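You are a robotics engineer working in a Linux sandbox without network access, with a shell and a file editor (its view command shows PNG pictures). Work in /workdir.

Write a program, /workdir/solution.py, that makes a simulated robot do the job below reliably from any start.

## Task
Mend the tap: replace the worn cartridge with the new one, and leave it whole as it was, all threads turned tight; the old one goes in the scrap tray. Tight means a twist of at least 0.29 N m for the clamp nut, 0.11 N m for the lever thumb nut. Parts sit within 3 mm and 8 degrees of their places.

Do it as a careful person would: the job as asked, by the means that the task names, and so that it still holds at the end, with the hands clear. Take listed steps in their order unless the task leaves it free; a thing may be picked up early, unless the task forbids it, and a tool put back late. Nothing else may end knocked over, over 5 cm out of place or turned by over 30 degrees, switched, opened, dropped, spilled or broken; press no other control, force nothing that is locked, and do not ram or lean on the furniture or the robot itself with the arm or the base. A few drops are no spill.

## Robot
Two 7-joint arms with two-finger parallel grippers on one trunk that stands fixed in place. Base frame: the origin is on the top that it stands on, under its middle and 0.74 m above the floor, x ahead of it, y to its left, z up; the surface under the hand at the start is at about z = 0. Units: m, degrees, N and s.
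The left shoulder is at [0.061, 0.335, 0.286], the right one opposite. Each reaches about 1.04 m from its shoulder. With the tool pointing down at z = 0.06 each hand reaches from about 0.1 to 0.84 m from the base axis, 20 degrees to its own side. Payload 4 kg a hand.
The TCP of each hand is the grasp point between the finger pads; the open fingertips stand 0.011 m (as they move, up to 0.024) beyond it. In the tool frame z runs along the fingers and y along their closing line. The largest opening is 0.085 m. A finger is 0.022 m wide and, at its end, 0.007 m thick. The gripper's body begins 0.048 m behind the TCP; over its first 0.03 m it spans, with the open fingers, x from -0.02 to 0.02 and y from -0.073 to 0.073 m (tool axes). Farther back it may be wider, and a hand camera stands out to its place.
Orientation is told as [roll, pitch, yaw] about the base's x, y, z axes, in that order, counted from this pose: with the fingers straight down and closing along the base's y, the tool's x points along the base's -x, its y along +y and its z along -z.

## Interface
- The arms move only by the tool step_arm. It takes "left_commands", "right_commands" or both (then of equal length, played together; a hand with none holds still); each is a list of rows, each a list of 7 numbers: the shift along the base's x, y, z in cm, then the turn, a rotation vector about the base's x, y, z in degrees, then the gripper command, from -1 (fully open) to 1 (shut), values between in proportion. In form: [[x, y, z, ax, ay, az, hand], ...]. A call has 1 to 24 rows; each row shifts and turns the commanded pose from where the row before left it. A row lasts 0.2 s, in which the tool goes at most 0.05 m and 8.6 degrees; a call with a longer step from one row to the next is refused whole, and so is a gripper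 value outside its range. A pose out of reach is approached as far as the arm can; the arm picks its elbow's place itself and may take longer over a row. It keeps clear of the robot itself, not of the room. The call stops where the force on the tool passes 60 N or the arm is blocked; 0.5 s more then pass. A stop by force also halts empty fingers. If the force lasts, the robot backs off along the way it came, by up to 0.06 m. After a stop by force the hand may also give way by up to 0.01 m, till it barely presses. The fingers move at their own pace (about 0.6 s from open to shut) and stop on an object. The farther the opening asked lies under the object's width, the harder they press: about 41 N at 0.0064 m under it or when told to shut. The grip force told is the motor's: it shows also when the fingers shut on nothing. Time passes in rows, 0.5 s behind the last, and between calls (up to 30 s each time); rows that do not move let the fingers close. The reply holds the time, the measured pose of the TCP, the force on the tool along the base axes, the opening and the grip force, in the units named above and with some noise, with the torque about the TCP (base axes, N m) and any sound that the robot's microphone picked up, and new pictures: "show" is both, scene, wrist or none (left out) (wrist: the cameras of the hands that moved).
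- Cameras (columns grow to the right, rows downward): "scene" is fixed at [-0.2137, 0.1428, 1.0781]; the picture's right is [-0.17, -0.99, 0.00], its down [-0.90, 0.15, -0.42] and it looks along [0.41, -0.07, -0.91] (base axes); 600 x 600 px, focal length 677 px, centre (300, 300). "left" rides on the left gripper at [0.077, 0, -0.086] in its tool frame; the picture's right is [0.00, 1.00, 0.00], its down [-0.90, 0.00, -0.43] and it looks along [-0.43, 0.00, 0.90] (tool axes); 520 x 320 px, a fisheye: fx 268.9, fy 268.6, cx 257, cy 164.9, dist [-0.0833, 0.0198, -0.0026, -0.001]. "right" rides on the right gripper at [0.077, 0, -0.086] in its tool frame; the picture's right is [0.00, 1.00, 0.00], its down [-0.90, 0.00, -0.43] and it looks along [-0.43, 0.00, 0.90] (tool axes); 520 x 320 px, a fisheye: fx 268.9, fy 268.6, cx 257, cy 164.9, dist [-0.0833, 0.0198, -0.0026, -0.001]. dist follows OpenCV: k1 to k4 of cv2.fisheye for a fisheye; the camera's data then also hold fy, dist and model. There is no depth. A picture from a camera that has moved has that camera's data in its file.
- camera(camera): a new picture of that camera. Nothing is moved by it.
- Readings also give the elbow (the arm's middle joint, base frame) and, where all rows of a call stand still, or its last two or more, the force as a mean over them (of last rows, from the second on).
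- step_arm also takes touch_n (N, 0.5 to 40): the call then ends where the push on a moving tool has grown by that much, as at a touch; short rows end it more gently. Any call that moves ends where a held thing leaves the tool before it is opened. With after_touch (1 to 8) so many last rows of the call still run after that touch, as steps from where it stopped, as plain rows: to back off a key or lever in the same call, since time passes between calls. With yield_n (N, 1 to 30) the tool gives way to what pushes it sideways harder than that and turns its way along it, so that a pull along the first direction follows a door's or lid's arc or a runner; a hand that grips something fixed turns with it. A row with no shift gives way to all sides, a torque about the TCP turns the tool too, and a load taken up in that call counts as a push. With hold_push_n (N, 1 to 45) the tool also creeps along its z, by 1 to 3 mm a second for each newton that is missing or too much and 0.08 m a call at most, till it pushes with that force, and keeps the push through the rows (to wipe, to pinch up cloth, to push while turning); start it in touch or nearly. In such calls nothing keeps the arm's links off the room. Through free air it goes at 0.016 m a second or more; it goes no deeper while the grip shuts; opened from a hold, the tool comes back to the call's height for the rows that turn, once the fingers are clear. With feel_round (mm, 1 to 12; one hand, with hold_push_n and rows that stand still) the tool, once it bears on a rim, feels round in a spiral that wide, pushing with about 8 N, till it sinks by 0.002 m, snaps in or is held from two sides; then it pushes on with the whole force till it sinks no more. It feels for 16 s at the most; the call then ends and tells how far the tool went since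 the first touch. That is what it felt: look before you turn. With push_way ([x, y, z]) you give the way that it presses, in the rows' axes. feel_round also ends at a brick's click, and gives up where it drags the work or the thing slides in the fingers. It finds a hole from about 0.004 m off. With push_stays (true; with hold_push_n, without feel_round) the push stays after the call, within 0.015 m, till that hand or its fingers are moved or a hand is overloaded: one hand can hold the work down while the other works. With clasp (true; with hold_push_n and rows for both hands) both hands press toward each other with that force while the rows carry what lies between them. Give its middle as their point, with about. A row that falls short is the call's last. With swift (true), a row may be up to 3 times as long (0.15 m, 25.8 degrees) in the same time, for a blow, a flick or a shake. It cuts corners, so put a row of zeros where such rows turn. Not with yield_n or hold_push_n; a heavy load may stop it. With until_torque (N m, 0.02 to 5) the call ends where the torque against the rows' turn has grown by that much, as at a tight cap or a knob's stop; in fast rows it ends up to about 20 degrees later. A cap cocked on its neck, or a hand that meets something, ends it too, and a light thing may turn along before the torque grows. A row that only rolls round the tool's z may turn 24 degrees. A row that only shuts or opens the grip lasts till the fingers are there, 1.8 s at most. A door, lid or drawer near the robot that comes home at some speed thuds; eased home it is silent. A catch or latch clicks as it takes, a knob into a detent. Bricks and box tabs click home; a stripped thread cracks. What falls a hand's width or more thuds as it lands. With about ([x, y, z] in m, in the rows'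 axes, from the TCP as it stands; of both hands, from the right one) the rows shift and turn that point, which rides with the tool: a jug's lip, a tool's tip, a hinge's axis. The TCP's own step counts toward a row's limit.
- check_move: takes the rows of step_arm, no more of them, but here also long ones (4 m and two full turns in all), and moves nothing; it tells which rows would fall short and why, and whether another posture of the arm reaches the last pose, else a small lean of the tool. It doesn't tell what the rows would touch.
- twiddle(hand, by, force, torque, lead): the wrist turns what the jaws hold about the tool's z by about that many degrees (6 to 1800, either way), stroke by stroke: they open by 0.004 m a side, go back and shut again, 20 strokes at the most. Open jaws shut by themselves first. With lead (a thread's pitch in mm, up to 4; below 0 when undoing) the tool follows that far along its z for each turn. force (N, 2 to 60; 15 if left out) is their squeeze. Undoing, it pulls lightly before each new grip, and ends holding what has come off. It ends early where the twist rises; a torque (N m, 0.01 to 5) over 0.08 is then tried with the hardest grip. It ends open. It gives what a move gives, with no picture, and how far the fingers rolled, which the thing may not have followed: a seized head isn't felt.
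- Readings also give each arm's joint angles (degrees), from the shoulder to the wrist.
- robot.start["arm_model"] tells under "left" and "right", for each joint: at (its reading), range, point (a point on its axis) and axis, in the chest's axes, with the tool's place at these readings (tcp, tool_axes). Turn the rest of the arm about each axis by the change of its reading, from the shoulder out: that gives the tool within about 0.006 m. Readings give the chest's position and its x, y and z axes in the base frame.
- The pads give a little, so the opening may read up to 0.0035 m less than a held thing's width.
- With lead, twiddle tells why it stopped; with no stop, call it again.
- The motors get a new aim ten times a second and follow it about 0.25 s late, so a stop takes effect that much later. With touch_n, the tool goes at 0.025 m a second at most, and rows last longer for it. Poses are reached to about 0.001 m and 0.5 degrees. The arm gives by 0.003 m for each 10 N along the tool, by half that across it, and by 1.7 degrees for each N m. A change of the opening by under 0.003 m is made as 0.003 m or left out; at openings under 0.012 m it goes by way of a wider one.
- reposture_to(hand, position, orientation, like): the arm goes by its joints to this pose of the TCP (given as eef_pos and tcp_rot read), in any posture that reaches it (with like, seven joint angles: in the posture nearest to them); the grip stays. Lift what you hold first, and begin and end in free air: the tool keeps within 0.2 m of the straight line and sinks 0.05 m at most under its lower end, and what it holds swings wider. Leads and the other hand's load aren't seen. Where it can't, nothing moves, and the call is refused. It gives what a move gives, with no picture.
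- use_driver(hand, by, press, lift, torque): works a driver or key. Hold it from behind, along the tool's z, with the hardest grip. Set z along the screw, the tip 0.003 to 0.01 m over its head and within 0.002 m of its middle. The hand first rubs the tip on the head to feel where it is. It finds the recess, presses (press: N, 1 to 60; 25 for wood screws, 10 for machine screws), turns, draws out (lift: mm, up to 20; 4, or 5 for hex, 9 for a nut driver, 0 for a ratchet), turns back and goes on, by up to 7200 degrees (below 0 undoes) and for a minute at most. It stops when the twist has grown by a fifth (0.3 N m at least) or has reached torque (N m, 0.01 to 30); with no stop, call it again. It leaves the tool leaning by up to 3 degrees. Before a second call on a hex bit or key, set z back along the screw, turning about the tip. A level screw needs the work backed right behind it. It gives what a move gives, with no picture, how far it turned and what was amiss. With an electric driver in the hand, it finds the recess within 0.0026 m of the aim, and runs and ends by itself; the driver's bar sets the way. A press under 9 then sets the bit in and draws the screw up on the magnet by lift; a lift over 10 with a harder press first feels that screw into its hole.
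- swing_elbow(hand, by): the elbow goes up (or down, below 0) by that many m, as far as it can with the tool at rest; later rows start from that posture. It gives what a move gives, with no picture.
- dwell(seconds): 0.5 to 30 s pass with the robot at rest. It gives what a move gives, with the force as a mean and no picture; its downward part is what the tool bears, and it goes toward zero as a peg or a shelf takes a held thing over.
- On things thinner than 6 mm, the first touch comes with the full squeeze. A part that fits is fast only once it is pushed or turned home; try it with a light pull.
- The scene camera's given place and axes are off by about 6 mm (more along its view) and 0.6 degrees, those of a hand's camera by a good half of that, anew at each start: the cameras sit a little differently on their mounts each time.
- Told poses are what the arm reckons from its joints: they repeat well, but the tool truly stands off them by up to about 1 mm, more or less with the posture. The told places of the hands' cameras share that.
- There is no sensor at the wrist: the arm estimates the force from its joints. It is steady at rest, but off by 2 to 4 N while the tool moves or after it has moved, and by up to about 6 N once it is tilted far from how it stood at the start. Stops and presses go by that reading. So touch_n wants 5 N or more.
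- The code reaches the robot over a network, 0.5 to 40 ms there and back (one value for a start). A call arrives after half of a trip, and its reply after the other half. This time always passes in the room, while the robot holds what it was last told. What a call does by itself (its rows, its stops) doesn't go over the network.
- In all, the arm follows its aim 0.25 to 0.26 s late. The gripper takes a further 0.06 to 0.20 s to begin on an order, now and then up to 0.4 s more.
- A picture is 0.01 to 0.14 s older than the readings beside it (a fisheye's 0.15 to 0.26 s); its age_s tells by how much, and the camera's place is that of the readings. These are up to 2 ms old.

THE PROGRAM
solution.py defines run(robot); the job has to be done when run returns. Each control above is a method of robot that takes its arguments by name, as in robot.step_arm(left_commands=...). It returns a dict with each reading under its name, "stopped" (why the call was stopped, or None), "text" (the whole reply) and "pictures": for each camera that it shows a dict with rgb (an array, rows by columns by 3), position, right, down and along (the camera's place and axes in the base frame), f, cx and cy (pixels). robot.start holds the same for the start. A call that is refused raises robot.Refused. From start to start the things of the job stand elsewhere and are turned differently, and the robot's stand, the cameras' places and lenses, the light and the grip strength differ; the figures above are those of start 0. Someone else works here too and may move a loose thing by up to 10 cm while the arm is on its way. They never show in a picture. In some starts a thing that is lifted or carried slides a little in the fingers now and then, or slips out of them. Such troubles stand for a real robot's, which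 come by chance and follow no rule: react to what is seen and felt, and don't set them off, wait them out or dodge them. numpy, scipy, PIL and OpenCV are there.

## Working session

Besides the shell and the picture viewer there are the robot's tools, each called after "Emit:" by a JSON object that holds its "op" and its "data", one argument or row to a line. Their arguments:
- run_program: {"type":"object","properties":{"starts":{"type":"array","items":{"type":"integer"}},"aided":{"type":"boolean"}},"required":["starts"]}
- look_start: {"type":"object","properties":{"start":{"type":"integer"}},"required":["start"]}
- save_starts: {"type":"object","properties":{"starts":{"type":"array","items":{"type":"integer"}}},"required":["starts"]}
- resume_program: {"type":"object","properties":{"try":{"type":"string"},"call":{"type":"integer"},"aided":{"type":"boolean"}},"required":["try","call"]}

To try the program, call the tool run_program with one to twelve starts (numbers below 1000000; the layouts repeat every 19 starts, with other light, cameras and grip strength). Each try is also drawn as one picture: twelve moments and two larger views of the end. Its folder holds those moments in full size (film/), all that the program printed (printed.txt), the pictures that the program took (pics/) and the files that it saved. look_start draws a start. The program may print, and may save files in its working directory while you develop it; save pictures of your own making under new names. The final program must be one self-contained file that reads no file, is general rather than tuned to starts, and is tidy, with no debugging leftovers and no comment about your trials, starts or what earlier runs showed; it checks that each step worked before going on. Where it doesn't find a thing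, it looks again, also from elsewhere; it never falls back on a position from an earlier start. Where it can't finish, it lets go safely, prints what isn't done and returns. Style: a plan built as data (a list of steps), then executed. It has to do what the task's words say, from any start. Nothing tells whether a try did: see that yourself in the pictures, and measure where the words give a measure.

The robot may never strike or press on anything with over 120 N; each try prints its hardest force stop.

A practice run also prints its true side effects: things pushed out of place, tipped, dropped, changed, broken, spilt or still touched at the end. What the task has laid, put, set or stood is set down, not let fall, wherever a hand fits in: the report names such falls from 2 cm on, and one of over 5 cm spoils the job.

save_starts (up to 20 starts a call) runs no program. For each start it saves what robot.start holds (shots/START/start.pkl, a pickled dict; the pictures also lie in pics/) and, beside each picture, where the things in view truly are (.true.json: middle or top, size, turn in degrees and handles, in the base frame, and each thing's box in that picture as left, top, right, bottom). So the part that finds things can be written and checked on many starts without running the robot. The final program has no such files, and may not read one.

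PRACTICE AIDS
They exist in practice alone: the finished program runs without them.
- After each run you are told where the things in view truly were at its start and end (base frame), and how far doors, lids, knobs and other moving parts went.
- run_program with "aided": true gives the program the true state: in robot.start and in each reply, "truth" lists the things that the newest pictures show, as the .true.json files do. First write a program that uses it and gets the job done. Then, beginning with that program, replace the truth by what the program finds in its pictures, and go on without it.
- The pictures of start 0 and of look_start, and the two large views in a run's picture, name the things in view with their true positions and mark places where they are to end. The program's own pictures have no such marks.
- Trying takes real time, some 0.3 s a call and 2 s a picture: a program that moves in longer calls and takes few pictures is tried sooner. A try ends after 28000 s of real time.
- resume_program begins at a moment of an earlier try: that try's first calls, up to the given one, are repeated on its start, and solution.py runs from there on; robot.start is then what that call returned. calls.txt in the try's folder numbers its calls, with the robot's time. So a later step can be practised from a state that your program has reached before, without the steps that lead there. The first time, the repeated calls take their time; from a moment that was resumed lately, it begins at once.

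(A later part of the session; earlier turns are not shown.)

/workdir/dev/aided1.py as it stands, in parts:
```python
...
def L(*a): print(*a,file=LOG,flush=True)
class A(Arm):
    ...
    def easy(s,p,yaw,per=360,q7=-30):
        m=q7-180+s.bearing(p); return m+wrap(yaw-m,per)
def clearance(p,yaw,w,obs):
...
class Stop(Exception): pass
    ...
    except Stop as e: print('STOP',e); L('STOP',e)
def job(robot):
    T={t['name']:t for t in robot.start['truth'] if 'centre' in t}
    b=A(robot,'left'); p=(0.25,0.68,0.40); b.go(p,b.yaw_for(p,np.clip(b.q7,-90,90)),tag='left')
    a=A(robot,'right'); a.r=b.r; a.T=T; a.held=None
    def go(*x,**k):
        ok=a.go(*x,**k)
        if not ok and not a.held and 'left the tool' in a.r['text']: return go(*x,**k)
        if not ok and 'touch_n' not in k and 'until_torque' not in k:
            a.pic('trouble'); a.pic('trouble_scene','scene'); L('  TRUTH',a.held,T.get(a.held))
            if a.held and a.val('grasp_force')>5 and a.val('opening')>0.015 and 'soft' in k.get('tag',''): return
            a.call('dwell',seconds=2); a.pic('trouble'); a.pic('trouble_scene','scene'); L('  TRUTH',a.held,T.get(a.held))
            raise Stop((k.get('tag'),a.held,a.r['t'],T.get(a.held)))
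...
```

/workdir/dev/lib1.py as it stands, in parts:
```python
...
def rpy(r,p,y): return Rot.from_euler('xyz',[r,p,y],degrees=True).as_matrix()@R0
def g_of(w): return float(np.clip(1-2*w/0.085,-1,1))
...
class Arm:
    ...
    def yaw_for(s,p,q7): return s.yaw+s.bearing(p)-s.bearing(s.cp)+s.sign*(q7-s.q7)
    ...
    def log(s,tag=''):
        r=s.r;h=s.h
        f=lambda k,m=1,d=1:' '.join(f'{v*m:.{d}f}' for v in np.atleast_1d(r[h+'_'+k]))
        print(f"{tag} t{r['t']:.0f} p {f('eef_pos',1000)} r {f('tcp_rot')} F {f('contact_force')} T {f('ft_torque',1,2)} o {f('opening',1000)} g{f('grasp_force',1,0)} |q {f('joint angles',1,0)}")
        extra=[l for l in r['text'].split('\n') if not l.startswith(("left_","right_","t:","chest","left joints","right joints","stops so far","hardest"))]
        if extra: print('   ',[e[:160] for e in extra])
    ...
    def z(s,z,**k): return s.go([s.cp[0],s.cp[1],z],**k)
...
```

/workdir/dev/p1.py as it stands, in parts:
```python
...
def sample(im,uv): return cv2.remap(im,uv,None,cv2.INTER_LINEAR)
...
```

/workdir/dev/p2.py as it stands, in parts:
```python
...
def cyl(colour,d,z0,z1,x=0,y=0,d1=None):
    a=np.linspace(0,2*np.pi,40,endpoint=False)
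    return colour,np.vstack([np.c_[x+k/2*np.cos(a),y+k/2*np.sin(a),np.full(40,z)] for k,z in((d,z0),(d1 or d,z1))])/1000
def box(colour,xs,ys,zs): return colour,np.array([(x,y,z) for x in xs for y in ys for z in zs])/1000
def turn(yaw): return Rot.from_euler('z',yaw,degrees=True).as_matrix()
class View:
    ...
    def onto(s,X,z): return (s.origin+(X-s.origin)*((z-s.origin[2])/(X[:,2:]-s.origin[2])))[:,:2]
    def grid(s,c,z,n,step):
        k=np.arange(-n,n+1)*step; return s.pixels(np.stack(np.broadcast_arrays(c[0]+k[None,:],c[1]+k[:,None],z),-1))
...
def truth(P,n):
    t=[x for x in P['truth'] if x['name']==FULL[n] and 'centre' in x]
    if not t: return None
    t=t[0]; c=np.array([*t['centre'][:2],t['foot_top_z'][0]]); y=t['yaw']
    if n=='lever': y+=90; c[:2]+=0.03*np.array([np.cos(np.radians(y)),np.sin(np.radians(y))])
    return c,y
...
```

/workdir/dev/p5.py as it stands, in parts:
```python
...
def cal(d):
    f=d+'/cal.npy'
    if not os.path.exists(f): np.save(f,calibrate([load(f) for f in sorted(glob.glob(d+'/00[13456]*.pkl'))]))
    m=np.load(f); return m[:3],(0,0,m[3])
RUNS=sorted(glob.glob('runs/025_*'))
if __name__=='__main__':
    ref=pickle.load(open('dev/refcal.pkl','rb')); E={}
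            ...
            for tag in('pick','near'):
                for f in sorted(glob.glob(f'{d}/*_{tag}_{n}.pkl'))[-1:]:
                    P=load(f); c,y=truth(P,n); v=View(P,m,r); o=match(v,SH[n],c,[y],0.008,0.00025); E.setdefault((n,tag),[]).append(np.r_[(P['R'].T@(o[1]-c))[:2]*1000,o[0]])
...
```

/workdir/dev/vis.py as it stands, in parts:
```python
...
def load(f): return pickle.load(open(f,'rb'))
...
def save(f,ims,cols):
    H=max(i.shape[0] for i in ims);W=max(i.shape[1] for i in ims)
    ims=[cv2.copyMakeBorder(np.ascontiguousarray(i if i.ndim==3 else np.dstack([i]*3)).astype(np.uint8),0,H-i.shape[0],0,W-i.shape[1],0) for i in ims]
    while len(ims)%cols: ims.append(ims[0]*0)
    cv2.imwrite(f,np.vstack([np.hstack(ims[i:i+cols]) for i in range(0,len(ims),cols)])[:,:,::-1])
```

View /workdir/dev/a.png

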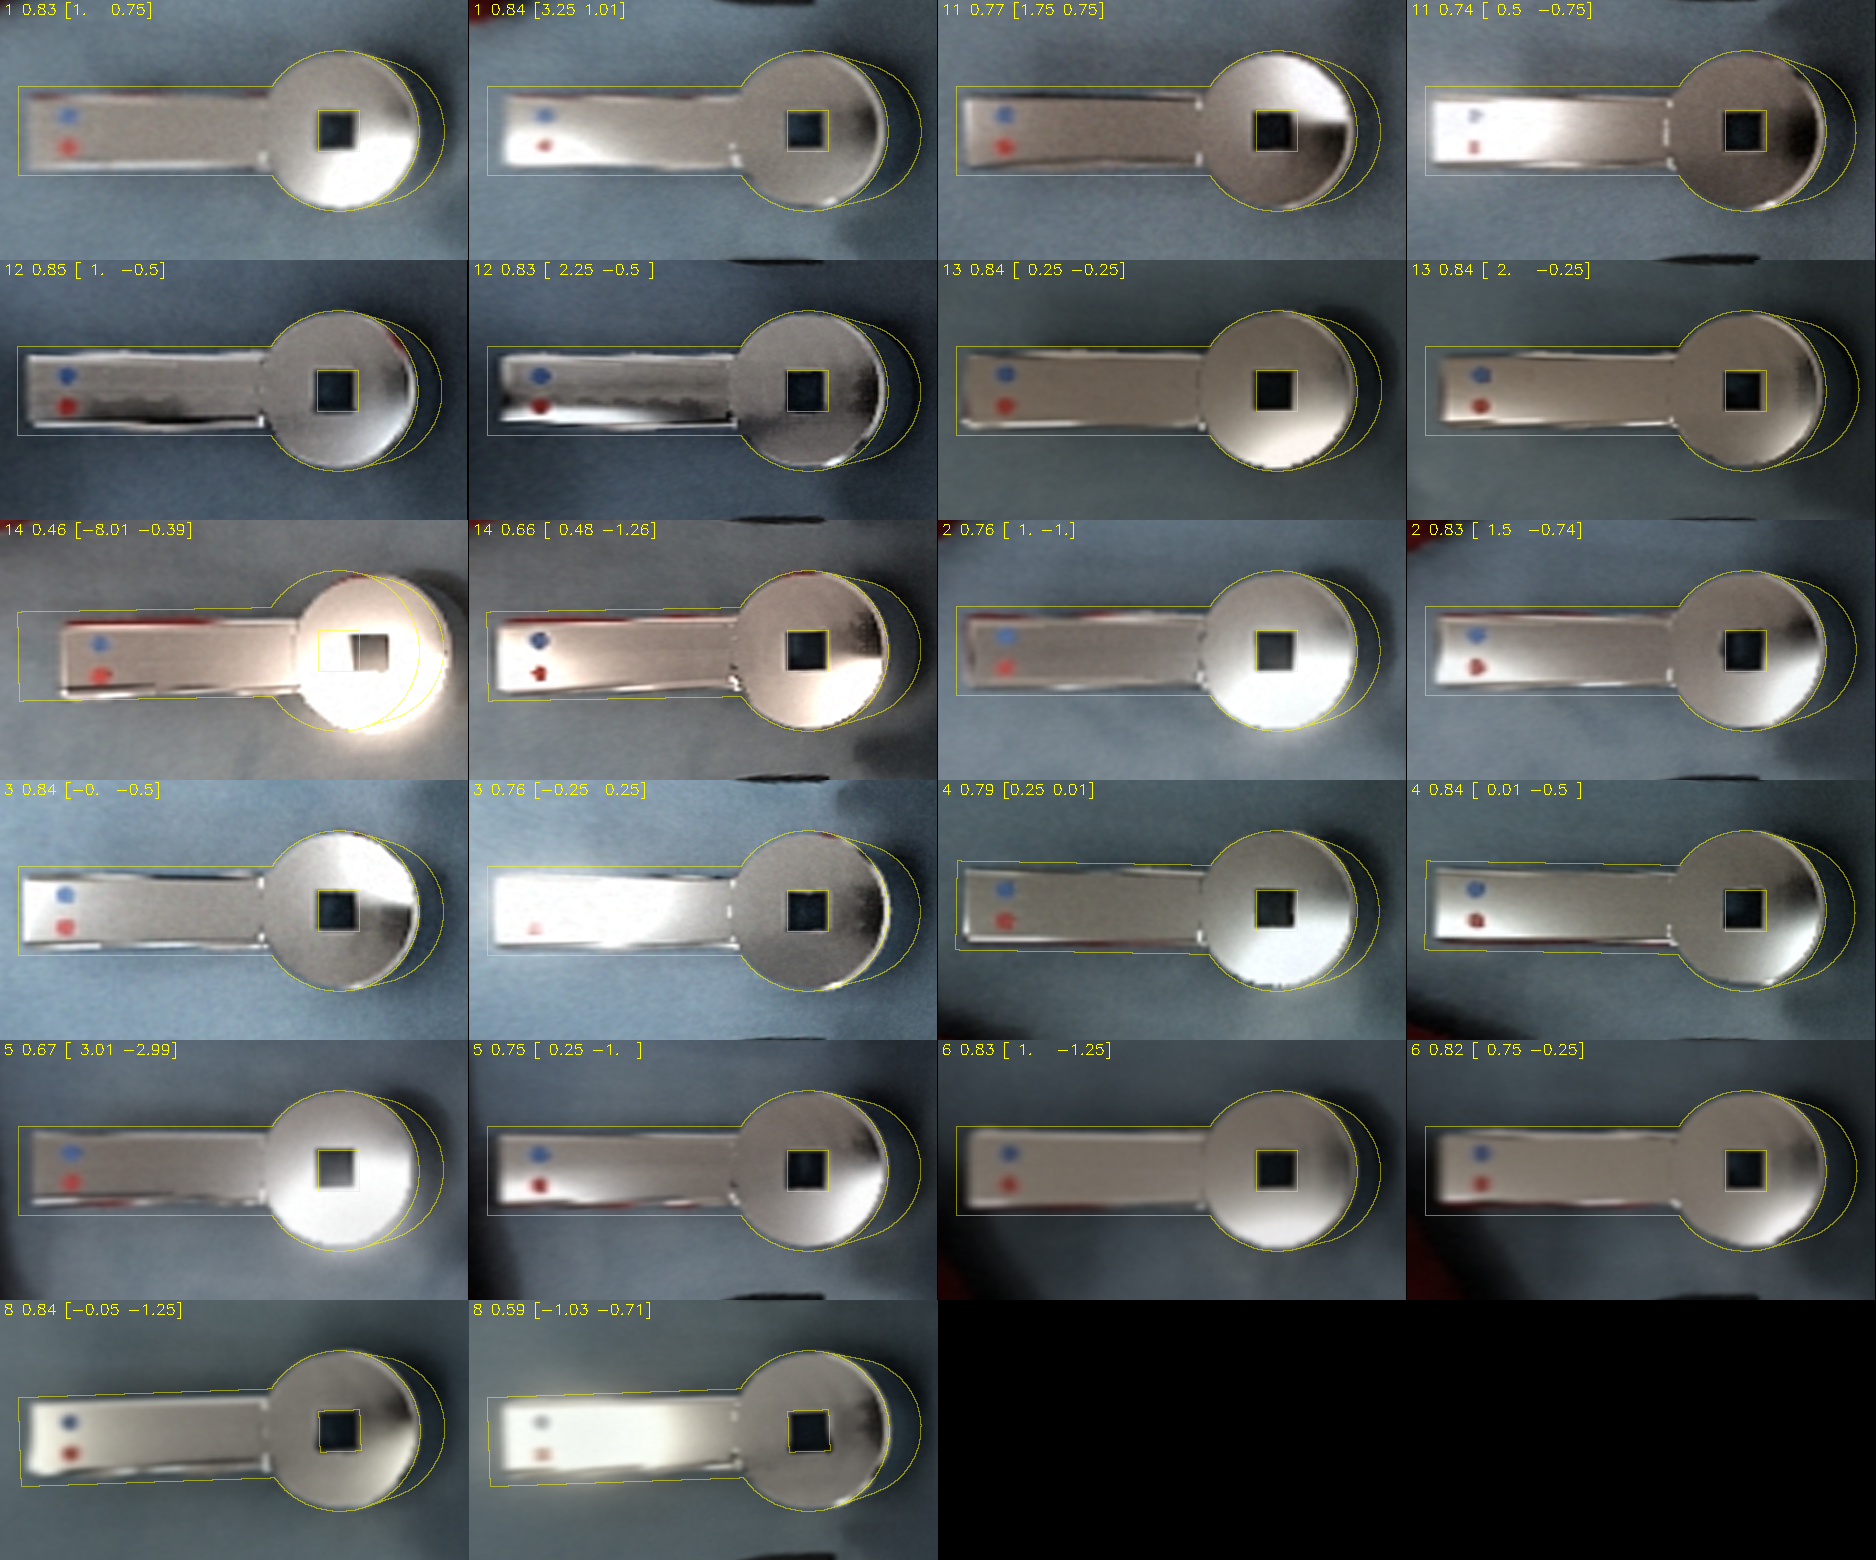

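```bash
cd /workdir; cat > dev/p7.py <<'E'
from p5 import *
def slopes(im):
    gx,gy=[np.atleast_3d(cv2.Sobel(im,cv2.CV_32F,*k))/8 for k in((1,0),(0,1))]
    return (gx*gx-gy*gy).sum(2),(2*gx*gy).sum(2)
def stamp(view,shape,at,yaw,level,n,step,halo):
    names=['none','any']+sorted({c for c,_ in shape}-{'none','any'}); lab=np.zeros((2*n+1,2*n+1),np.uint8)
    for c,V in shape:
        q=(view.onto(V@turn(yaw).T+at,level)-at[:2])/step+n
        cv2.fillConvexPoly(lab,cv2.convexHull(np.round(q*16).astype(np.int32)),names.index(c),shift=4)
    out={}; total=max(1,(lab>1).sum()); masks=[]
    for i,c in list(enumerate(names))[2:]:
        inside=lab==i; ring=(cv2.distanceTransform((~inside).astype(np.uint8),cv2.DIST_L2,5)<halo/step)&~inside&(lab!=1)
        out[c]=((inside-ring*(inside.sum()/max(1,ring.sum())))/total).astype(np.float32); masks.append(inside)
    a,b=slopes(cv2.GaussianBlur(np.dstack(masks).astype(np.float32),(0,0),1.0)); s=np.hypot(a,b).sum()+1e-9
    out['a'],out['b']=a/s,b/s
    return out,lab
EPS=0.04
def match(view,shape,at,yaws,reach,step,halo=0.004,dbg=None,parts=False):
    at=np.array(at,float); V=np.vstack([v for c,v in shape if c not in('any','none')]); level=at[2]+V[:,2].mean()
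    n=int((max(np.abs(view.onto(V@turn(y).T+at,level)-at[:2]).max() for y in yaws)+halo)/step)+2; m=int(reach/step)
    uv=view.grid(at,level,n+m,step); maps={c:sample(view.maps[c],uv) for c in view.maps}; best=(-1,)
    foot=np.linalg.norm(view.origin-at-[0,0,V[:,2].mean()])/view.P['f']
    a,b=slopes(cv2.GaussianBlur(sample(view.log,uv),(0,0),0.5*foot/step)); g=np.sqrt(np.hypot(a,b))+1e-9; k=1/(g*(g+EPS*step/foot)); maps['a'],maps['b']=a*k,b*k
    for yaw in yaws:
        T,lab=stamp(view,shape,at,yaw,level,n,step,halo); C={c:cv2.matchTemplate(maps[c],t,cv2.TM_CCORR) for c,t in T.items()}
        S=sum(C.values())/2
        _,sc,_,ij=cv2.minMaxLoc(S)
        if sc>best[0]: best=(sc,at+np.r_[(np.array(ij)-m)*step,0],yaw,ij,lab,(C['a']+C['b'])[ij[1],ij[0]])
    if dbg is not None:
        ij,lab=best[3:5]; im=cv2.remap(view.P['rgb'],uv,None,cv2.INTER_CUBIC)[ij[1]:ij[1]+2*n+1,ij[0]:ij[0]+2*n+1].copy()
        e=cv2.morphologyEx(lab,cv2.MORPH_GRADIENT,np.ones((2,2),np.uint8))>0; im[e]=im[e]*0.5+np.array([127,127,0]); dbg.append(im)
    return best[:3]+(best[5],)
V0=View
class View(V0):
    def __init__(s,P,*a):
        V0.__init__(s,P,*a); s.log=np.log(P['rgb'].astype(np.float32)+25)
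SH=dict(
 clamp=[cyl('brass',49.5,0,16),cyl('any',26,16,16)],
 thumb=[cyl('brass',19.5,0,11),cyl('any',5.5,11,11)],
 ring=[cyl('red',33.5,0,10),cyl('any',26,10,10)],
 cap=[cyl('any',37,0,14),cyl('grey',36,14,17,d1=33)],
 dome=[cyl('any',55,0,30),cyl('grey',52.5,32.5,39,d1=34),cyl('any',25,39,39)],
 lever=[cyl('any',40,0,18),box('any',(-79,0),(-10,10),(10,18)),cyl('grey',39.5,18,18),box('grey',(-77,0),(-9,9),(18,18)),box('any',(-4.7,4.7),(-4.7,4.7),(18,18))],
 new=[cyl('green',35,0,33),box('green',(-21,21),(-2,2),(26,31)),cyl('grey',24,33,59),box('brass',(-4.5,4.5),(-4.5,4.5),(59,77)),cyl('brass',6,77,89)])
if __name__=='__main__':
    E={}; ims=[]
    for d in RUNS:
        m,r=cal(d)
        for n in SH:
            for tag in('pick','near','at'):
                for f in sorted(glob.glob(f'{d}/*_{tag}_{n}.pkl'))[-1:]:
                    P=load(f); c,y=truth(P,n); v=View(P,m,r); o=match(v,SH[n],c,y+np.arange(-3,3.1,0.5) if n=='lever' else [y],0.008,0.00025,dbg=ims if d[14:] in('14','5') and tag!='at' else None); E.setdefault((n,tag),[]).append(np.r_[(P['R'].T@(o[1]-c))[:2]*1000,o[0],o[3],o[2]-y])
    for k,e in E.items(): e=np.array(e); print(k,e.mean(0),e.std(0),e[:,2].min().round(2),(e-np.array(E[k[0],'pick'])).std(0)[:2])
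    save('dev/a.png',[cv2.resize(i,(270,270),interpolation=cv2.INTER_AREA) for i in ims],7)
E
time python dev/p7.py
```

```text
Traceback (most recent call last):
  File "/workdir/dev/p7.py", line 52, in <module>
    P=load(f); c,y=truth(P,n); v=View(P,m,r); o=match(v,SH[n],c,y+np.arange(-3,3.1,0.5) if n=='lever' else [y],0.008,0.00025,dbg=ims if d[14:] in('14','5') and tag!='at' else None); E.setdefault((n,tag),[]).append(np.r_[(P['R'].T@(o[1]-c))[:2]*1000,o[0],o[3],o[2]-y])
                                                ~~~~~^^^^^^^^^^^^^^^^^^^^^^^^^^^^^^^^^^^^^^^^^^^^^^^^^^^^^^^^^^^^^^^^^^^^^^^^^^^^^^^^^^^^^^^^^^^^^^^^^^^^^^^^^^^^^^^^^^^^^^^^^^^^^^^
  File "/workdir/dev/p7.py", line 25, in match
    T,lab=stamp(view,shape,at,yaw,level,n,step,halo); C={c:cv2.matchTemplate(maps[c],t,cv2.TM_CCORR) for c,t in T.items()}
                                                           ~~~~~~~~~~~~~~~~~^^^^^^^^^^^^^^^^^^^^^^^^
cv2.error: OpenCV(4.12.0) /io/opencv/modules/imgproc/src/templmatch.cpp:1168: error: (-215:Assertion failed) (depth == CV_8U || depth == CV_32F) && type == _templ.type() && _img.dims() <= 2 in function 'matchTemplate'


real	0m0.504s
user	0m0.634s
sys	0m0.054s
```

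View /workdir/dev/a.png

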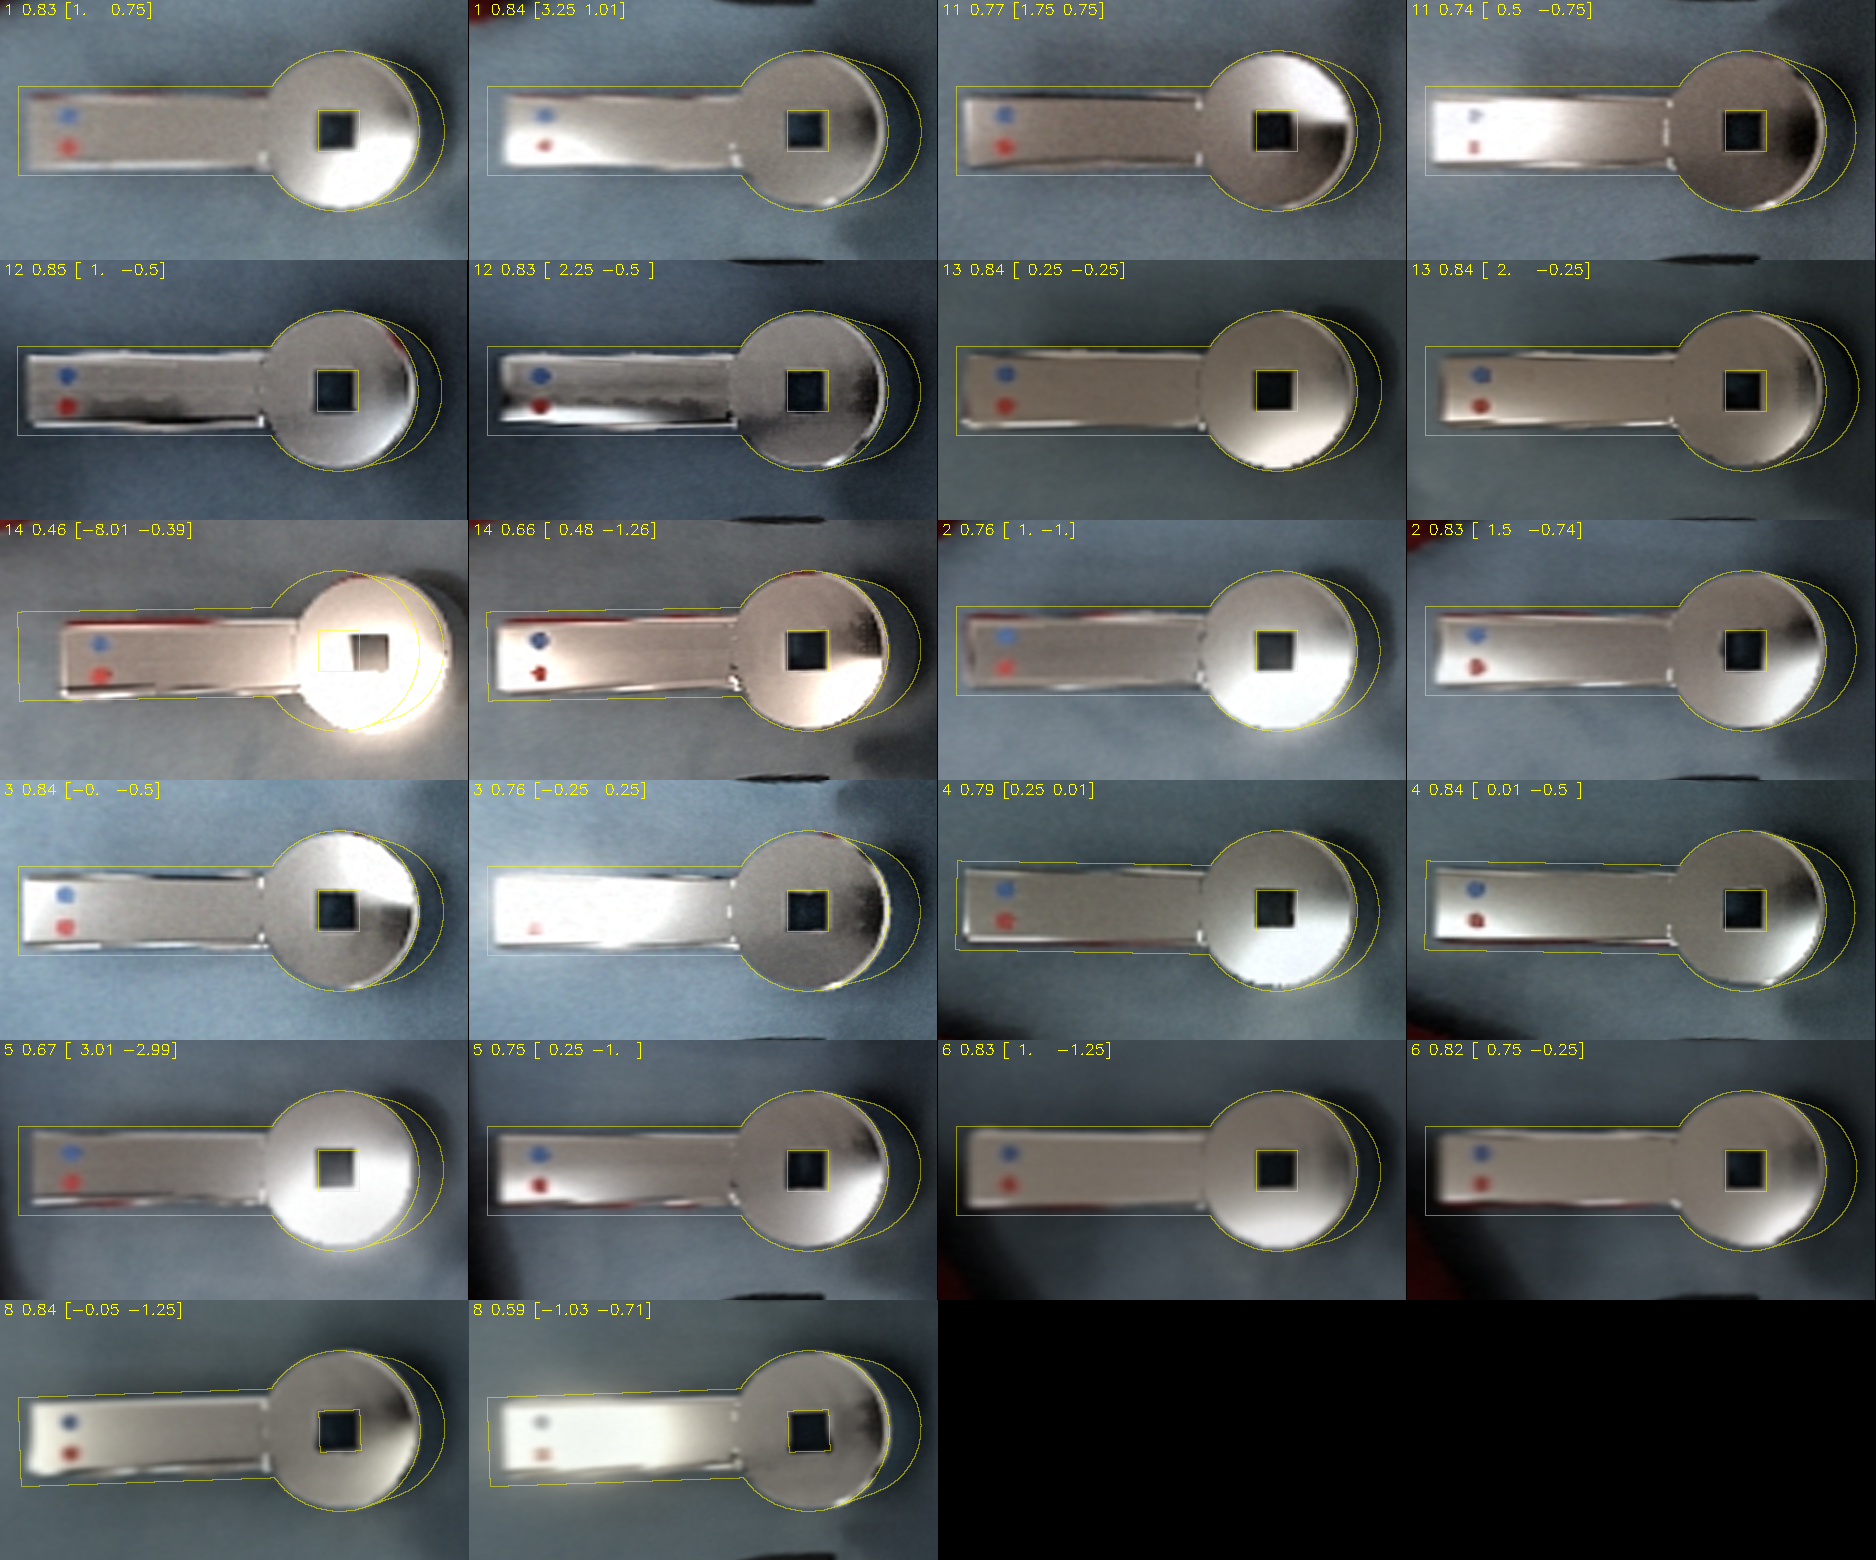

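```bash
cd /workdir; sed -i "s/maps\['a'\],maps\['b'\]=a\*k,b\*k/maps['a'],maps['b']=np.float32(a*k),np.float32(b*k)/" dev/p7.py; time python dev/p7.py
```

```text
('clamp', 'pick') [-0.32  0.09  0.85  0.81  0.  ] [0.78 0.63 0.01 0.01 0.  ] 0.82 [0. 0.]
('clamp', 'near') [ 0.55 -0.23  0.85  0.78  0.  ] [1.62 0.45 0.04 0.06 0.  ] 0.72 [2.11 0.56]
('clamp', 'at') [-0.14 -0.32  0.85  0.78  0.  ] [0.65 0.48 0.02 0.03 0.  ] 0.79 [1.17 0.61]
('thumb', 'pick') [-0.18  0.02  0.84  0.83  0.  ] [0.8  1.03 0.01 0.01 0.  ] 0.83 [0. 0.]
('thumb', 'near') [-0.36  0.14  0.85  0.8   0.  ] [0.7  0.75 0.02 0.02 0.  ] 0.8 [1.13 0.54]
('thumb', 'at') [-0.5  -0.05  0.85  0.8   0.  ] [0.45 0.48 0.01 0.02 0.  ] 0.83 [0.64 0.6 ]
('ring', 'pick') [-0.23  0.32  0.84  0.79  0.  ] [0.82 0.98 0.01 0.01 0.  ] 0.82 [0. 0.]
('ring', 'near') [ 0.34 -0.09  0.81  0.73  0.  ] [0.74 1.01 0.02 0.02 0.  ] 0.75 [1.02 0.82]
('ring', 'at') [-0.3  -0.41  0.81  0.73  0.  ] [0.52 0.73 0.01 0.02 0.  ] 0.8 [0.73 0.69]
('cap', 'pick') [0.16 0.39 0.8  0.69 0.  ] [0.45 0.73 0.04 0.05 0.  ] 0.72 [0. 0.]
('cap', 'near') [0.66 0.09 0.76 0.63 0.  ] [0.87 0.54 0.03 0.04 0.  ] 0.69 [1.1  0.54]
('cap', 'at') [-0.27  0.07  0.75  0.58  0.  ] [0.34 0.48 0.02 0.03 0.  ] 0.71 [0.53 0.51]
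('dome', 'pick') [0.61 0.32 0.76 0.65 0.  ] [1.26 0.6  0.03 0.04 0.  ] 0.69 [0. 0.]
('dome', 'near') [ 0.77 -0.04  0.73  0.61  0.  ] [1.07 0.65 0.03 0.06 0.  ] 0.69 [1.57 0.94]
('dome', 'at') [ 0.09 -0.05  0.73  0.61  0.  ] [0.67 0.49 0.02 0.02 0.  ] 0.7 [1.04 0.37]
('lever', 'pick') [ 0.61 -0.68  0.78  0.76  0.  ] [0.87 0.94 0.08 0.04 0.37] 0.55 [0. 0.]
('lever', 'near') [ 0.93 -0.52  0.78  0.73  0.14] [1.   0.56 0.06 0.05 0.57] 0.66 [1.26 0.91]
('lever', 'at') [ 0.57 -0.07  0.76  0.71 -0.05] [0.64 0.59 0.06 0.04 0.33] 0.65 [0.88 0.71]
('new', 'pick') [-0.09 -0.42  0.74  0.71  0.  ] [1.08 1.02 0.03 0.03 0.  ] 0.68 [0. 0.]
('new', 'near') [-0.07 -0.33  0.73  0.65  0.  ] [1.05 0.62 0.03 0.04 0.  ] 0.65 [1.21 0.79]
('new', 'at') [-0.63  0.01  0.7   0.62  0.  ] [0.43 0.54 0.04 0.04 0.  ] 0.59 [0.88 0.62]
real	0m20.805s
user	0m20.952s
sys	0m0.448s
```

```bash
cd /workdir; cat > dev/p8.py <<'E'
from p7 import *
import time
TAP=[box('grey',(-50,50),(-80,80),(0,5)),box('any',(45,112),(-42,42),(12,25)),box('grey',(-42,42),(-48,48),(5,27)),cyl('any',56,27,150),box('any',(-111,0),(-15,15),(65,90)),
     box('grey',(-109,-25),(-13,13),(87,87)),cyl('any',42,150,190),box('any',(-79,0),(-10,10),(164,172)),box('grey',(-77,-20),(-9,9),(172,172)),cyl('grey',36,187,190,d1=33)]
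PLATE=[TAP[0],TAP[1],TAP[2]]+[('any',v) for c,v in TAP[3:]]
TRAY=[box('red',(-69,69),(-69,69),(0,35))]
if __name__=='__main__':
  ims=[]
  for d in RUNS:
    m,r=cal(d); Ps=[load(f) for f in sorted(glob.glob(d+'/00[13456]*.pkl'))]; Vs=[View(P,m,r) for P in Ps]; T={t['name']:t for t in Ps[1]['truth']+Ps[0]['truth'] if 'centre' in t}
    c=np.r_[T['lever cap']['centre'][:2],0]; t0=time.time(); print(d)
    for name,sh,tr,yaws,step,halo in [('tap',PLATE,c,np.arange(-90,90,10),0.003,0.012),('tray',TRAY,T['scrap tray']['centre'],np.arange(0,90,10),0.003,0.012),('new',SH['new'],T['new cartridge']['centre'],[0],0.0015,0.006)]:
        for v in Vs[:2]:
            o=match(v,sh,(0.25,0.05,0),yaws,0.4,step,halo); o2=match(v,sh,o[1],o[2]+np.arange(-6,7,2),0.02,step/3,halo)
            print('  ',name,round(o[0],2),(o[1]-tr)[:2]*1000,round(o2[0],2),(o2[1]-tr)[:2]*1000,o2[2],end='')
        print()
    o=[match(v,PLATE,c,np.arange(-2,2.1,0.5),0.01,0.0004,0.008,dbg=ims if d[14:] in('14','5','9','2') else None) for v in Vs[2:]]
    print('   fine',*[f'{x[0]:.2f} {(x[1]-c)[:2]*1000} {x[2]}' for x in o],((o[0][1]+o[2][1])/2-c)[:2]*1000,round(time.time()-t0,1))
    for n,z in(('thumb',0.172),('ring',0.135),('clamp',0.119)):
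        P=load(glob.glob(f'{d}/*tap_{n}.pkl')[0]); x=match(View(P,m,r),SH[n],c+[0,0,z],[0],0.008,0.00025); print('  ',n,round(x[0],2),(x[1]-c)[:2]*1000,end='')
    print()
  save('dev/a.png',[cv2.resize(i,(500,500),interpolation=cv2.INTER_AREA) for i in ims],3)
E
time python dev/p8.py
```

```text
runs/025_start1
   tap 0.34 [ 206. -121.] 0.35 [ 209. -120.] 8   tap 0.56 [-1. -4.] 0.75 [ 0. -2.] -2
   tray 0.72 [ 2. -2.] 0.84 [0. 1.] 16   tray 0.67 [-4.  1.] 0.84 [-5.  1.] 16
   new 0.25 [ 8.5 -6.5] 0.38 [ 6. -4.] 0   new 0.27 [-5.  4.] 0.51 [0. 3.] 4
   fine 0.75 [ 0.8 -0.8] 1.5 0.73 [-1.2 -1.2] -1.5 0.77 [-1.2 -3.2] -1.5 [-0.2 -2. ] 1.3
   thumb 0.74 [0.   1.25]   ring 0.54 [1. 2.]   clamp 0.64 [1.25 2.75]
runs/025_start11
   tap 0.36 [-297. -461.] 0.53 [-298. -470.] -88   tap 0.67 [0. 1.] 0.77 [0. 1.] 0
   tray 0.72 [-3. -2.] 0.85 [-3. -0.] 44   tray 0.73 [0. 1.] 0.85 [0. 3.] 46
   new 0.39 [-1. -3.] 0.66 [-3. -2.] 0   new 0.3 [ 2.  -1.5] 0.68 [-1.   0.5] 2
   fine 0.78 [-1.2  0.8] 0.0 0.72 [-2.4  0.8] 0.0 0.76 [0.4 0. ] 0.0 [-0.4  0.4] 1.2
   thumb 0.74 [0.5  0.75]   ring 0.58 [0.75 0.  ]   clamp 0.63 [1.25 2.  ]
runs/025_start12
   tap 0.32 [-250. -514.] 0.46 [-250. -522.] -74   tap 0.57 [ 2. -1.] 0.77 [1. 1.] 0
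   tray 0.78 [ 4. -0.] 0.84 [1. 2.] 2   tray 0.71 [ 1. -3.] 0.84 [0. 2.] 2
   new 0.53 [0. 2.] 0.62 [1.5 2. ] 6   new 0.57 [0.  0.5] 0.68 [1. 1.] 4
   fine 0.80 [0.4 2. ] 0.0 0.78 [ 1.2 -0.4] 0.0 0.78 [ 0.4 -1.2] -0.5 [0.4 0.4] 1.2
   thumb 0.75 [0.5  0.25]   ring 0.59 [0.25 1.75]   clamp 0.65 [0.   1.75]
runs/025_start13
   tap 0.39 [ 158. -180.] 0.44 [ 165. -181.] -4   tap 0.47 [-244. -570.] 0.5 [-246. -580.] -64
   tray 0.76 [-2. -1.] 0.84 [-3.  2.] 4   tray 0.67 [1. 2.] 0.84 [2. 1.] 4
   new 0.54 [-2.  0.] 0.6 [-2.  0.] -4   new 0.61 [1.  1.5] 0.67 [1.  1.5] -6
   fine 0.79 [-0.8  4.4] 0.5 0.77 [0.4 0.8] -0.5 0.78 [ 0.  -1.6] -0.5 [-0.4  1.4] 1.2
   thumb 0.68 [-0.75  2.25]   ring 0.62 [-0.25  1.  ]   clamp 0.64 [-0.5   3.75]
runs/025_start14
   tap 0.38 [228. -73.] 0.5 [237. -80.] -86   tap 0.56 [ 0. -1.] 0.72 [-1.  2.] 0
   tray 0.76 [ 4. -1.] 0.85 [-1.  3.] 72   tray 0.49 [-2. -1.] 0.55 [-1.  2.] 72
   new 0.32 [-1.5  2. ] 0.65 [-1.  3.] 6   new 0.37 [-1.5  3.5] 0.71 [-1.5  2.5] 6
   fine 0.72 [0.8 2.4] 0.0 0.64 [-1.2  1.2] 0.0 0.78 [-0.8  1.6] 0.0 [0. 2.] 1.3
   thumb 0.71 [-0.75  1.  ]   ring 0.6 [-0.75  0.25]   clamp 0.63 [-1.  2.]
runs/025_start2
   tap 0.33 [-262. -608.] 0.45 [-256. -618.] -84   tap 0.42 [-250. -620.] 0.46 [-249. -630.] -64
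   tray 0.81 [ 3. -4.] 0.86 [1. 1.] 62   tray 0.82 [3. 2.] 0.86 [1. 3.] 62
   new 0.35 [-0.5  1.5] 0.46 [0.  0.5] 2   new 0.47 [-0.5  1.5] 0.59 [0. 2.] -4
   fine 0.78 [-1.6  2.4] 0.0 0.72 [-1.2  0.4] 0.0 0.76 [0.4 2.4] 0.0 [-0.6  2.4] 1.3
   thumb 0.72 [0.5 1. ]   ring 0.6 [ 0.  -0.5]   clamp 0.63 [0.5 1. ]
runs/025_start3
   tap 0.36 [ 0. -2.] 0.65 [ 0. -2.] 0   tap 0.68 [-3.  1.] 0.81 [-3.  1.] 0
   tray 0.72 [-1. -4.] 0.82 [ 1. -2.] 36   tray 0.74 [-1.  2.] 0.84 [-2.  2.] 36
   new 0.42 [ 1. -2.] 0.62 [ 0.5 -1.5] -6   new 0.32 [-3.5  2.5] 0.69 [-2.   0.5] 0
   fine 0.80 [-1.6 -0.4] 0.0 0.78 [-1.6 -0.4] 0.0 0.79 [-2.4  0.4] 0.0 [-2.  0.] 1.2
   thumb 0.75 [-0.5  -0.25]   ring 0.59 [-0.75 -1.  ]   clamp 0.61 [ 0.   -0.25]
runs/025_start4
   tap 0.35 [ 1. -2.] 0.47 [ 0. -2.] 0   tap 0.56 [-2. -2.] 0.7 [-4.  1.] 2
   tray 0.8 [-1. -4.] 0.83 [0. 0.] 20   tray 0.78 [-1. -1.] 0.84 [-1.  1.] 20
   new 0.33 [ 206.  -145.5] 0.26 [ 202.5 -146.5] 2   new 0.2 [-7.   4.5] 0.62 [-2.  1.] -6
   fine 0.79 [-0.8  0. ] 0.0 0.75 [-1.6 -0.4] 0.0 0.79 [-1.2  0. ] 0.0 [-1.  0.] 1.2
   thumb 0.68 [-0.5  0. ]   ring 0.57 [ 0.25 -0.25]   clamp 0.63 [0.   0.75]
runs/025_start5
   tap 0.44 [ 243. -120.] 0.6 [ 248. -124.] -74   tap 0.39 [ 0. -0.] 0.74 [-1.  2.] 0
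   tray 0.8 [ 0. -4.] 0.85 [-3. -2.] 78   tray 0.78 [0. 2.] 0.86 [-4.  2.] 76
   new 0.16 [394. -21.] 0.21 [406. -18.] 6   new 0.2 [ 1. -3.] 0.46 [-0.5  5. ] -2
   fine 0.74 [-2.4  2.4] 0.5 0.67 [-3.2  1.2] -1.0 0.72 [-0.8  1.2] -0.5 [-1.6  1.8] 1.3
   thumb 0.7 [-0.25  0.5 ]   ring 0.6 [-1.75  0.5 ]   clamp 0.65 [0.75 3.5 ]
runs/025_start6
   tap 0.42 [ 244. -135.] 0.5 [ 248. -150.] -84   tap 0.45 [-2. -0.] 0.72 [-2.  1.] 2
   tray 0.74 [-1. -4.] 0.84 [-3.  0.] 54   tray 0.75 [ 2. -1.] 0.85 [0. 2.] 54
   new 0.27 [ 1.5 -6.5] 0.55 [-2.5 -2.5] 0   new 0.28 [-7.5  2.5] 0.6 [0.5 2. ] 6
   fine 0.77 [0. 0.] 0.0 0.73 [-2.8 -0.8] 0.0 0.76 [-0.4 -3.6] 0.0 [-0.2 -1.8] 1.3
   thumb 0.72 [-1.   -0.25]   ring 0.6 [-0.5  -0.25]   clamp 0.65 [-0.25  1.25]
runs/025_start7
   tap 0.33 [296. -99.] 0.36 [ 301. -101.] -90   tap 0.44 [-4. -0.] 0.81 [-2.  1.] 0
   tray 0.83 [ 4. -4.] 0.85 [ 2. -1.] 82   tray 0.79 [4. 2.] 0.85 [2. 1.] 82
   new 0.16 [ 354.5 -270.5] 0.21 [ 336.5 -273. ] -6   new 0.17 [-368.5 -431. ] 0.21 [-378.5 -434.5] 6
   fine 0.81 [-1.6  1.2] 0.0 0.77 [-2.8  1.6] 0.0 0.83 [-0.8  0.8] 0.5 [-1.2  1. ] 1.3
   thumb 0.73 [-0.25  1.25]   ring 0.6 [0.25 0.  ]   clamp 0.67 [-0.75  1.75]
runs/025_start8
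   tap 0.41 [-3.  3.] 0.56 [-2.  3.] 0   tap 0.72 [0. 0.] 0.78 [0. 2.] 0
   tray 0.7 [ 2. -5.] 0.84 [-2.  5.] 20   tray 0.68 [  2. -11.] 0.84 [-1.  1.] 20
   new 0.33 [-0.5  1.5] 0.62 [-1.5  3.5] -2   new 0.25 [-2.   4.5] 0.66 [0. 1.] 6
   fine 0.80 [-4.   4.8] 0.0 0.76 [0.  0.4] 0.0 0.79 [-0.4 -0.8] 0.0 [-2.2  2. ] 1.2
   thumb 0.73 [-0.25  1.  ]   ring 0.6 [-0.25  0.75]   clamp 0.59 [-0.5   1.75]
real	0m16.622s
user	0m16.825s
sys	0m0.348s
```

View /workdir/dev/a.png

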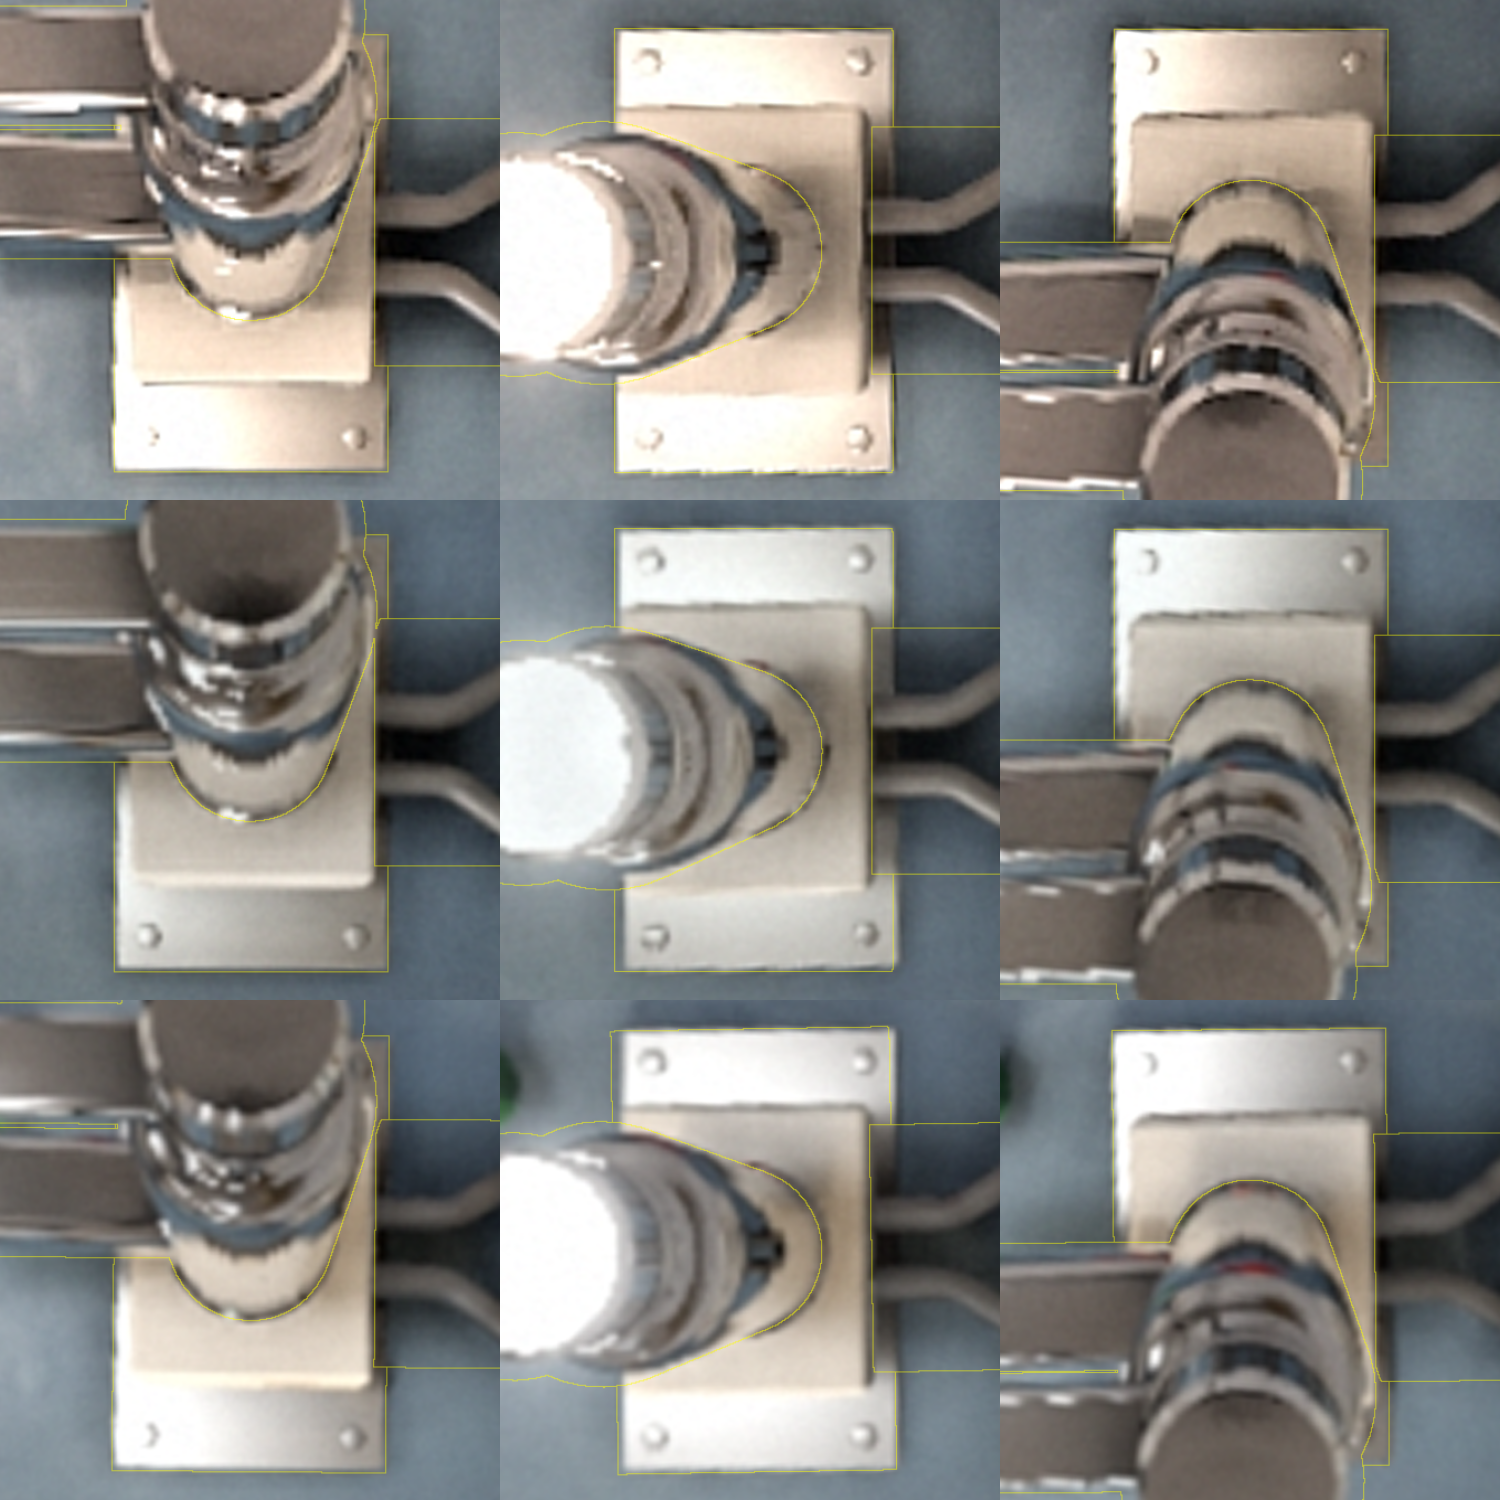

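```bash
cd /workdir; python - <<'E'
s=open('dev/aided1.py').read(); head=s[:s.index('def job(robot):')]
open('dev/head.py','w').write(head)
E
cat dev/lib1.py dev/head.py > solution.py; cat >> solution.py <<'E'
def job(robot):
    T={t['name']:t for t in robot.start['truth'] if 'centre' in t}
    b=A(robot,'left'); p=(0.25,0.68,0.40); b.go(p,b.yaw_for(p,np.clip(b.q7,-90,90)),tag='left')
    a=A(robot,'right'); a.r=b.r; a.T=T; a.held=None
    def pic(n):
        a.r=robot.step_arm(right_commands=[[0,0,0,0,0,0,a.g]]*2); a.log('still'); a.pic(n)
    def settle(n):
        for k in range(4):
            r=robot.camera(camera='right'); P=r['pictures']['right']
            L('  cam',n,r.get('t'),r.get('right_eef_pos'),r.get('right_tcp_rot'),P['position'],P['along'],P['age_s'],[k for k in r][:30] if k==0 and n=='a' else ''); time.sleep(0.2)
    a.go((0.33,0,0.42),a.easy((0.33,0),-90)); settle('a'); pic('surveyB')
    a.go((0.30,0.15,0.42),-180); settle('b'); pic('surveyA')
    L(robot.check_move(right_commands=[[0,30,0,0,0,0,-1],[0,-30,0,0,0,0,-1]])); L(robot.check_move(right_commands=[[0,3,0,0,0,0,-1]]))
    TAP=np.array(T['lever cap']['centre'][:2]); X,Y=TAP
    a.go((X,Y,0.27),-90); pic('tap90'); a.go(yaw=-180); settle('c'); pic('tap180'); a.go(yaw=-265); pic('tap265')
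    a.go((X,Y,0.225),-180); settle('d'); pic('low180'); a.go(yaw=-90); pic('low90'); a.go(yaw=-265); pic('low265'); a.z(0.26)
    c=np.array(T['new cartridge']['centre'][:2])
    obs=[(TAP,TAP,0.03,0.19),(TAP,TAP-[0.098,0],0.018,0.18),((0,0),(-0.08,0),0.055,0.3),((0.06,0.33),(0.06,0.33),0.08,0.5),(c,c,0.02,0.09),((X+0.17,Y-0.3),(X+0.17,Y+0.3),0.02,0.25)]
    def at(y,z): return np.r_[c,z]-rpy(0,0,y)@[0.077,0,0]
    ys=[y for y in a.easy(c,0,1e-6,0)+np.arange(-140,100,10) if np.linalg.norm(at(y,0.26)+[0,0,0.3095]-[0.06,-0.33,0.286])<0.725]
    cl=np.array([clearance(at(y,0.12),y,0.044,obs) for y in ys]); y=ys[np.argmax(np.minimum(cl,0.03)-np.abs(np.array(ys)+150)*1e-4)]; L(y,cl.max())
    a.go(at(y,0.26),y,g=g_of(0.044))
    for z in(0.22,0.16,0.12):
        if clearance(at(y,z),y,0.044,obs)>0.008: a.z(z); pic(f'top{int(z*100)}')
    a.z(0.26)
E
```

```text
(no output)
```

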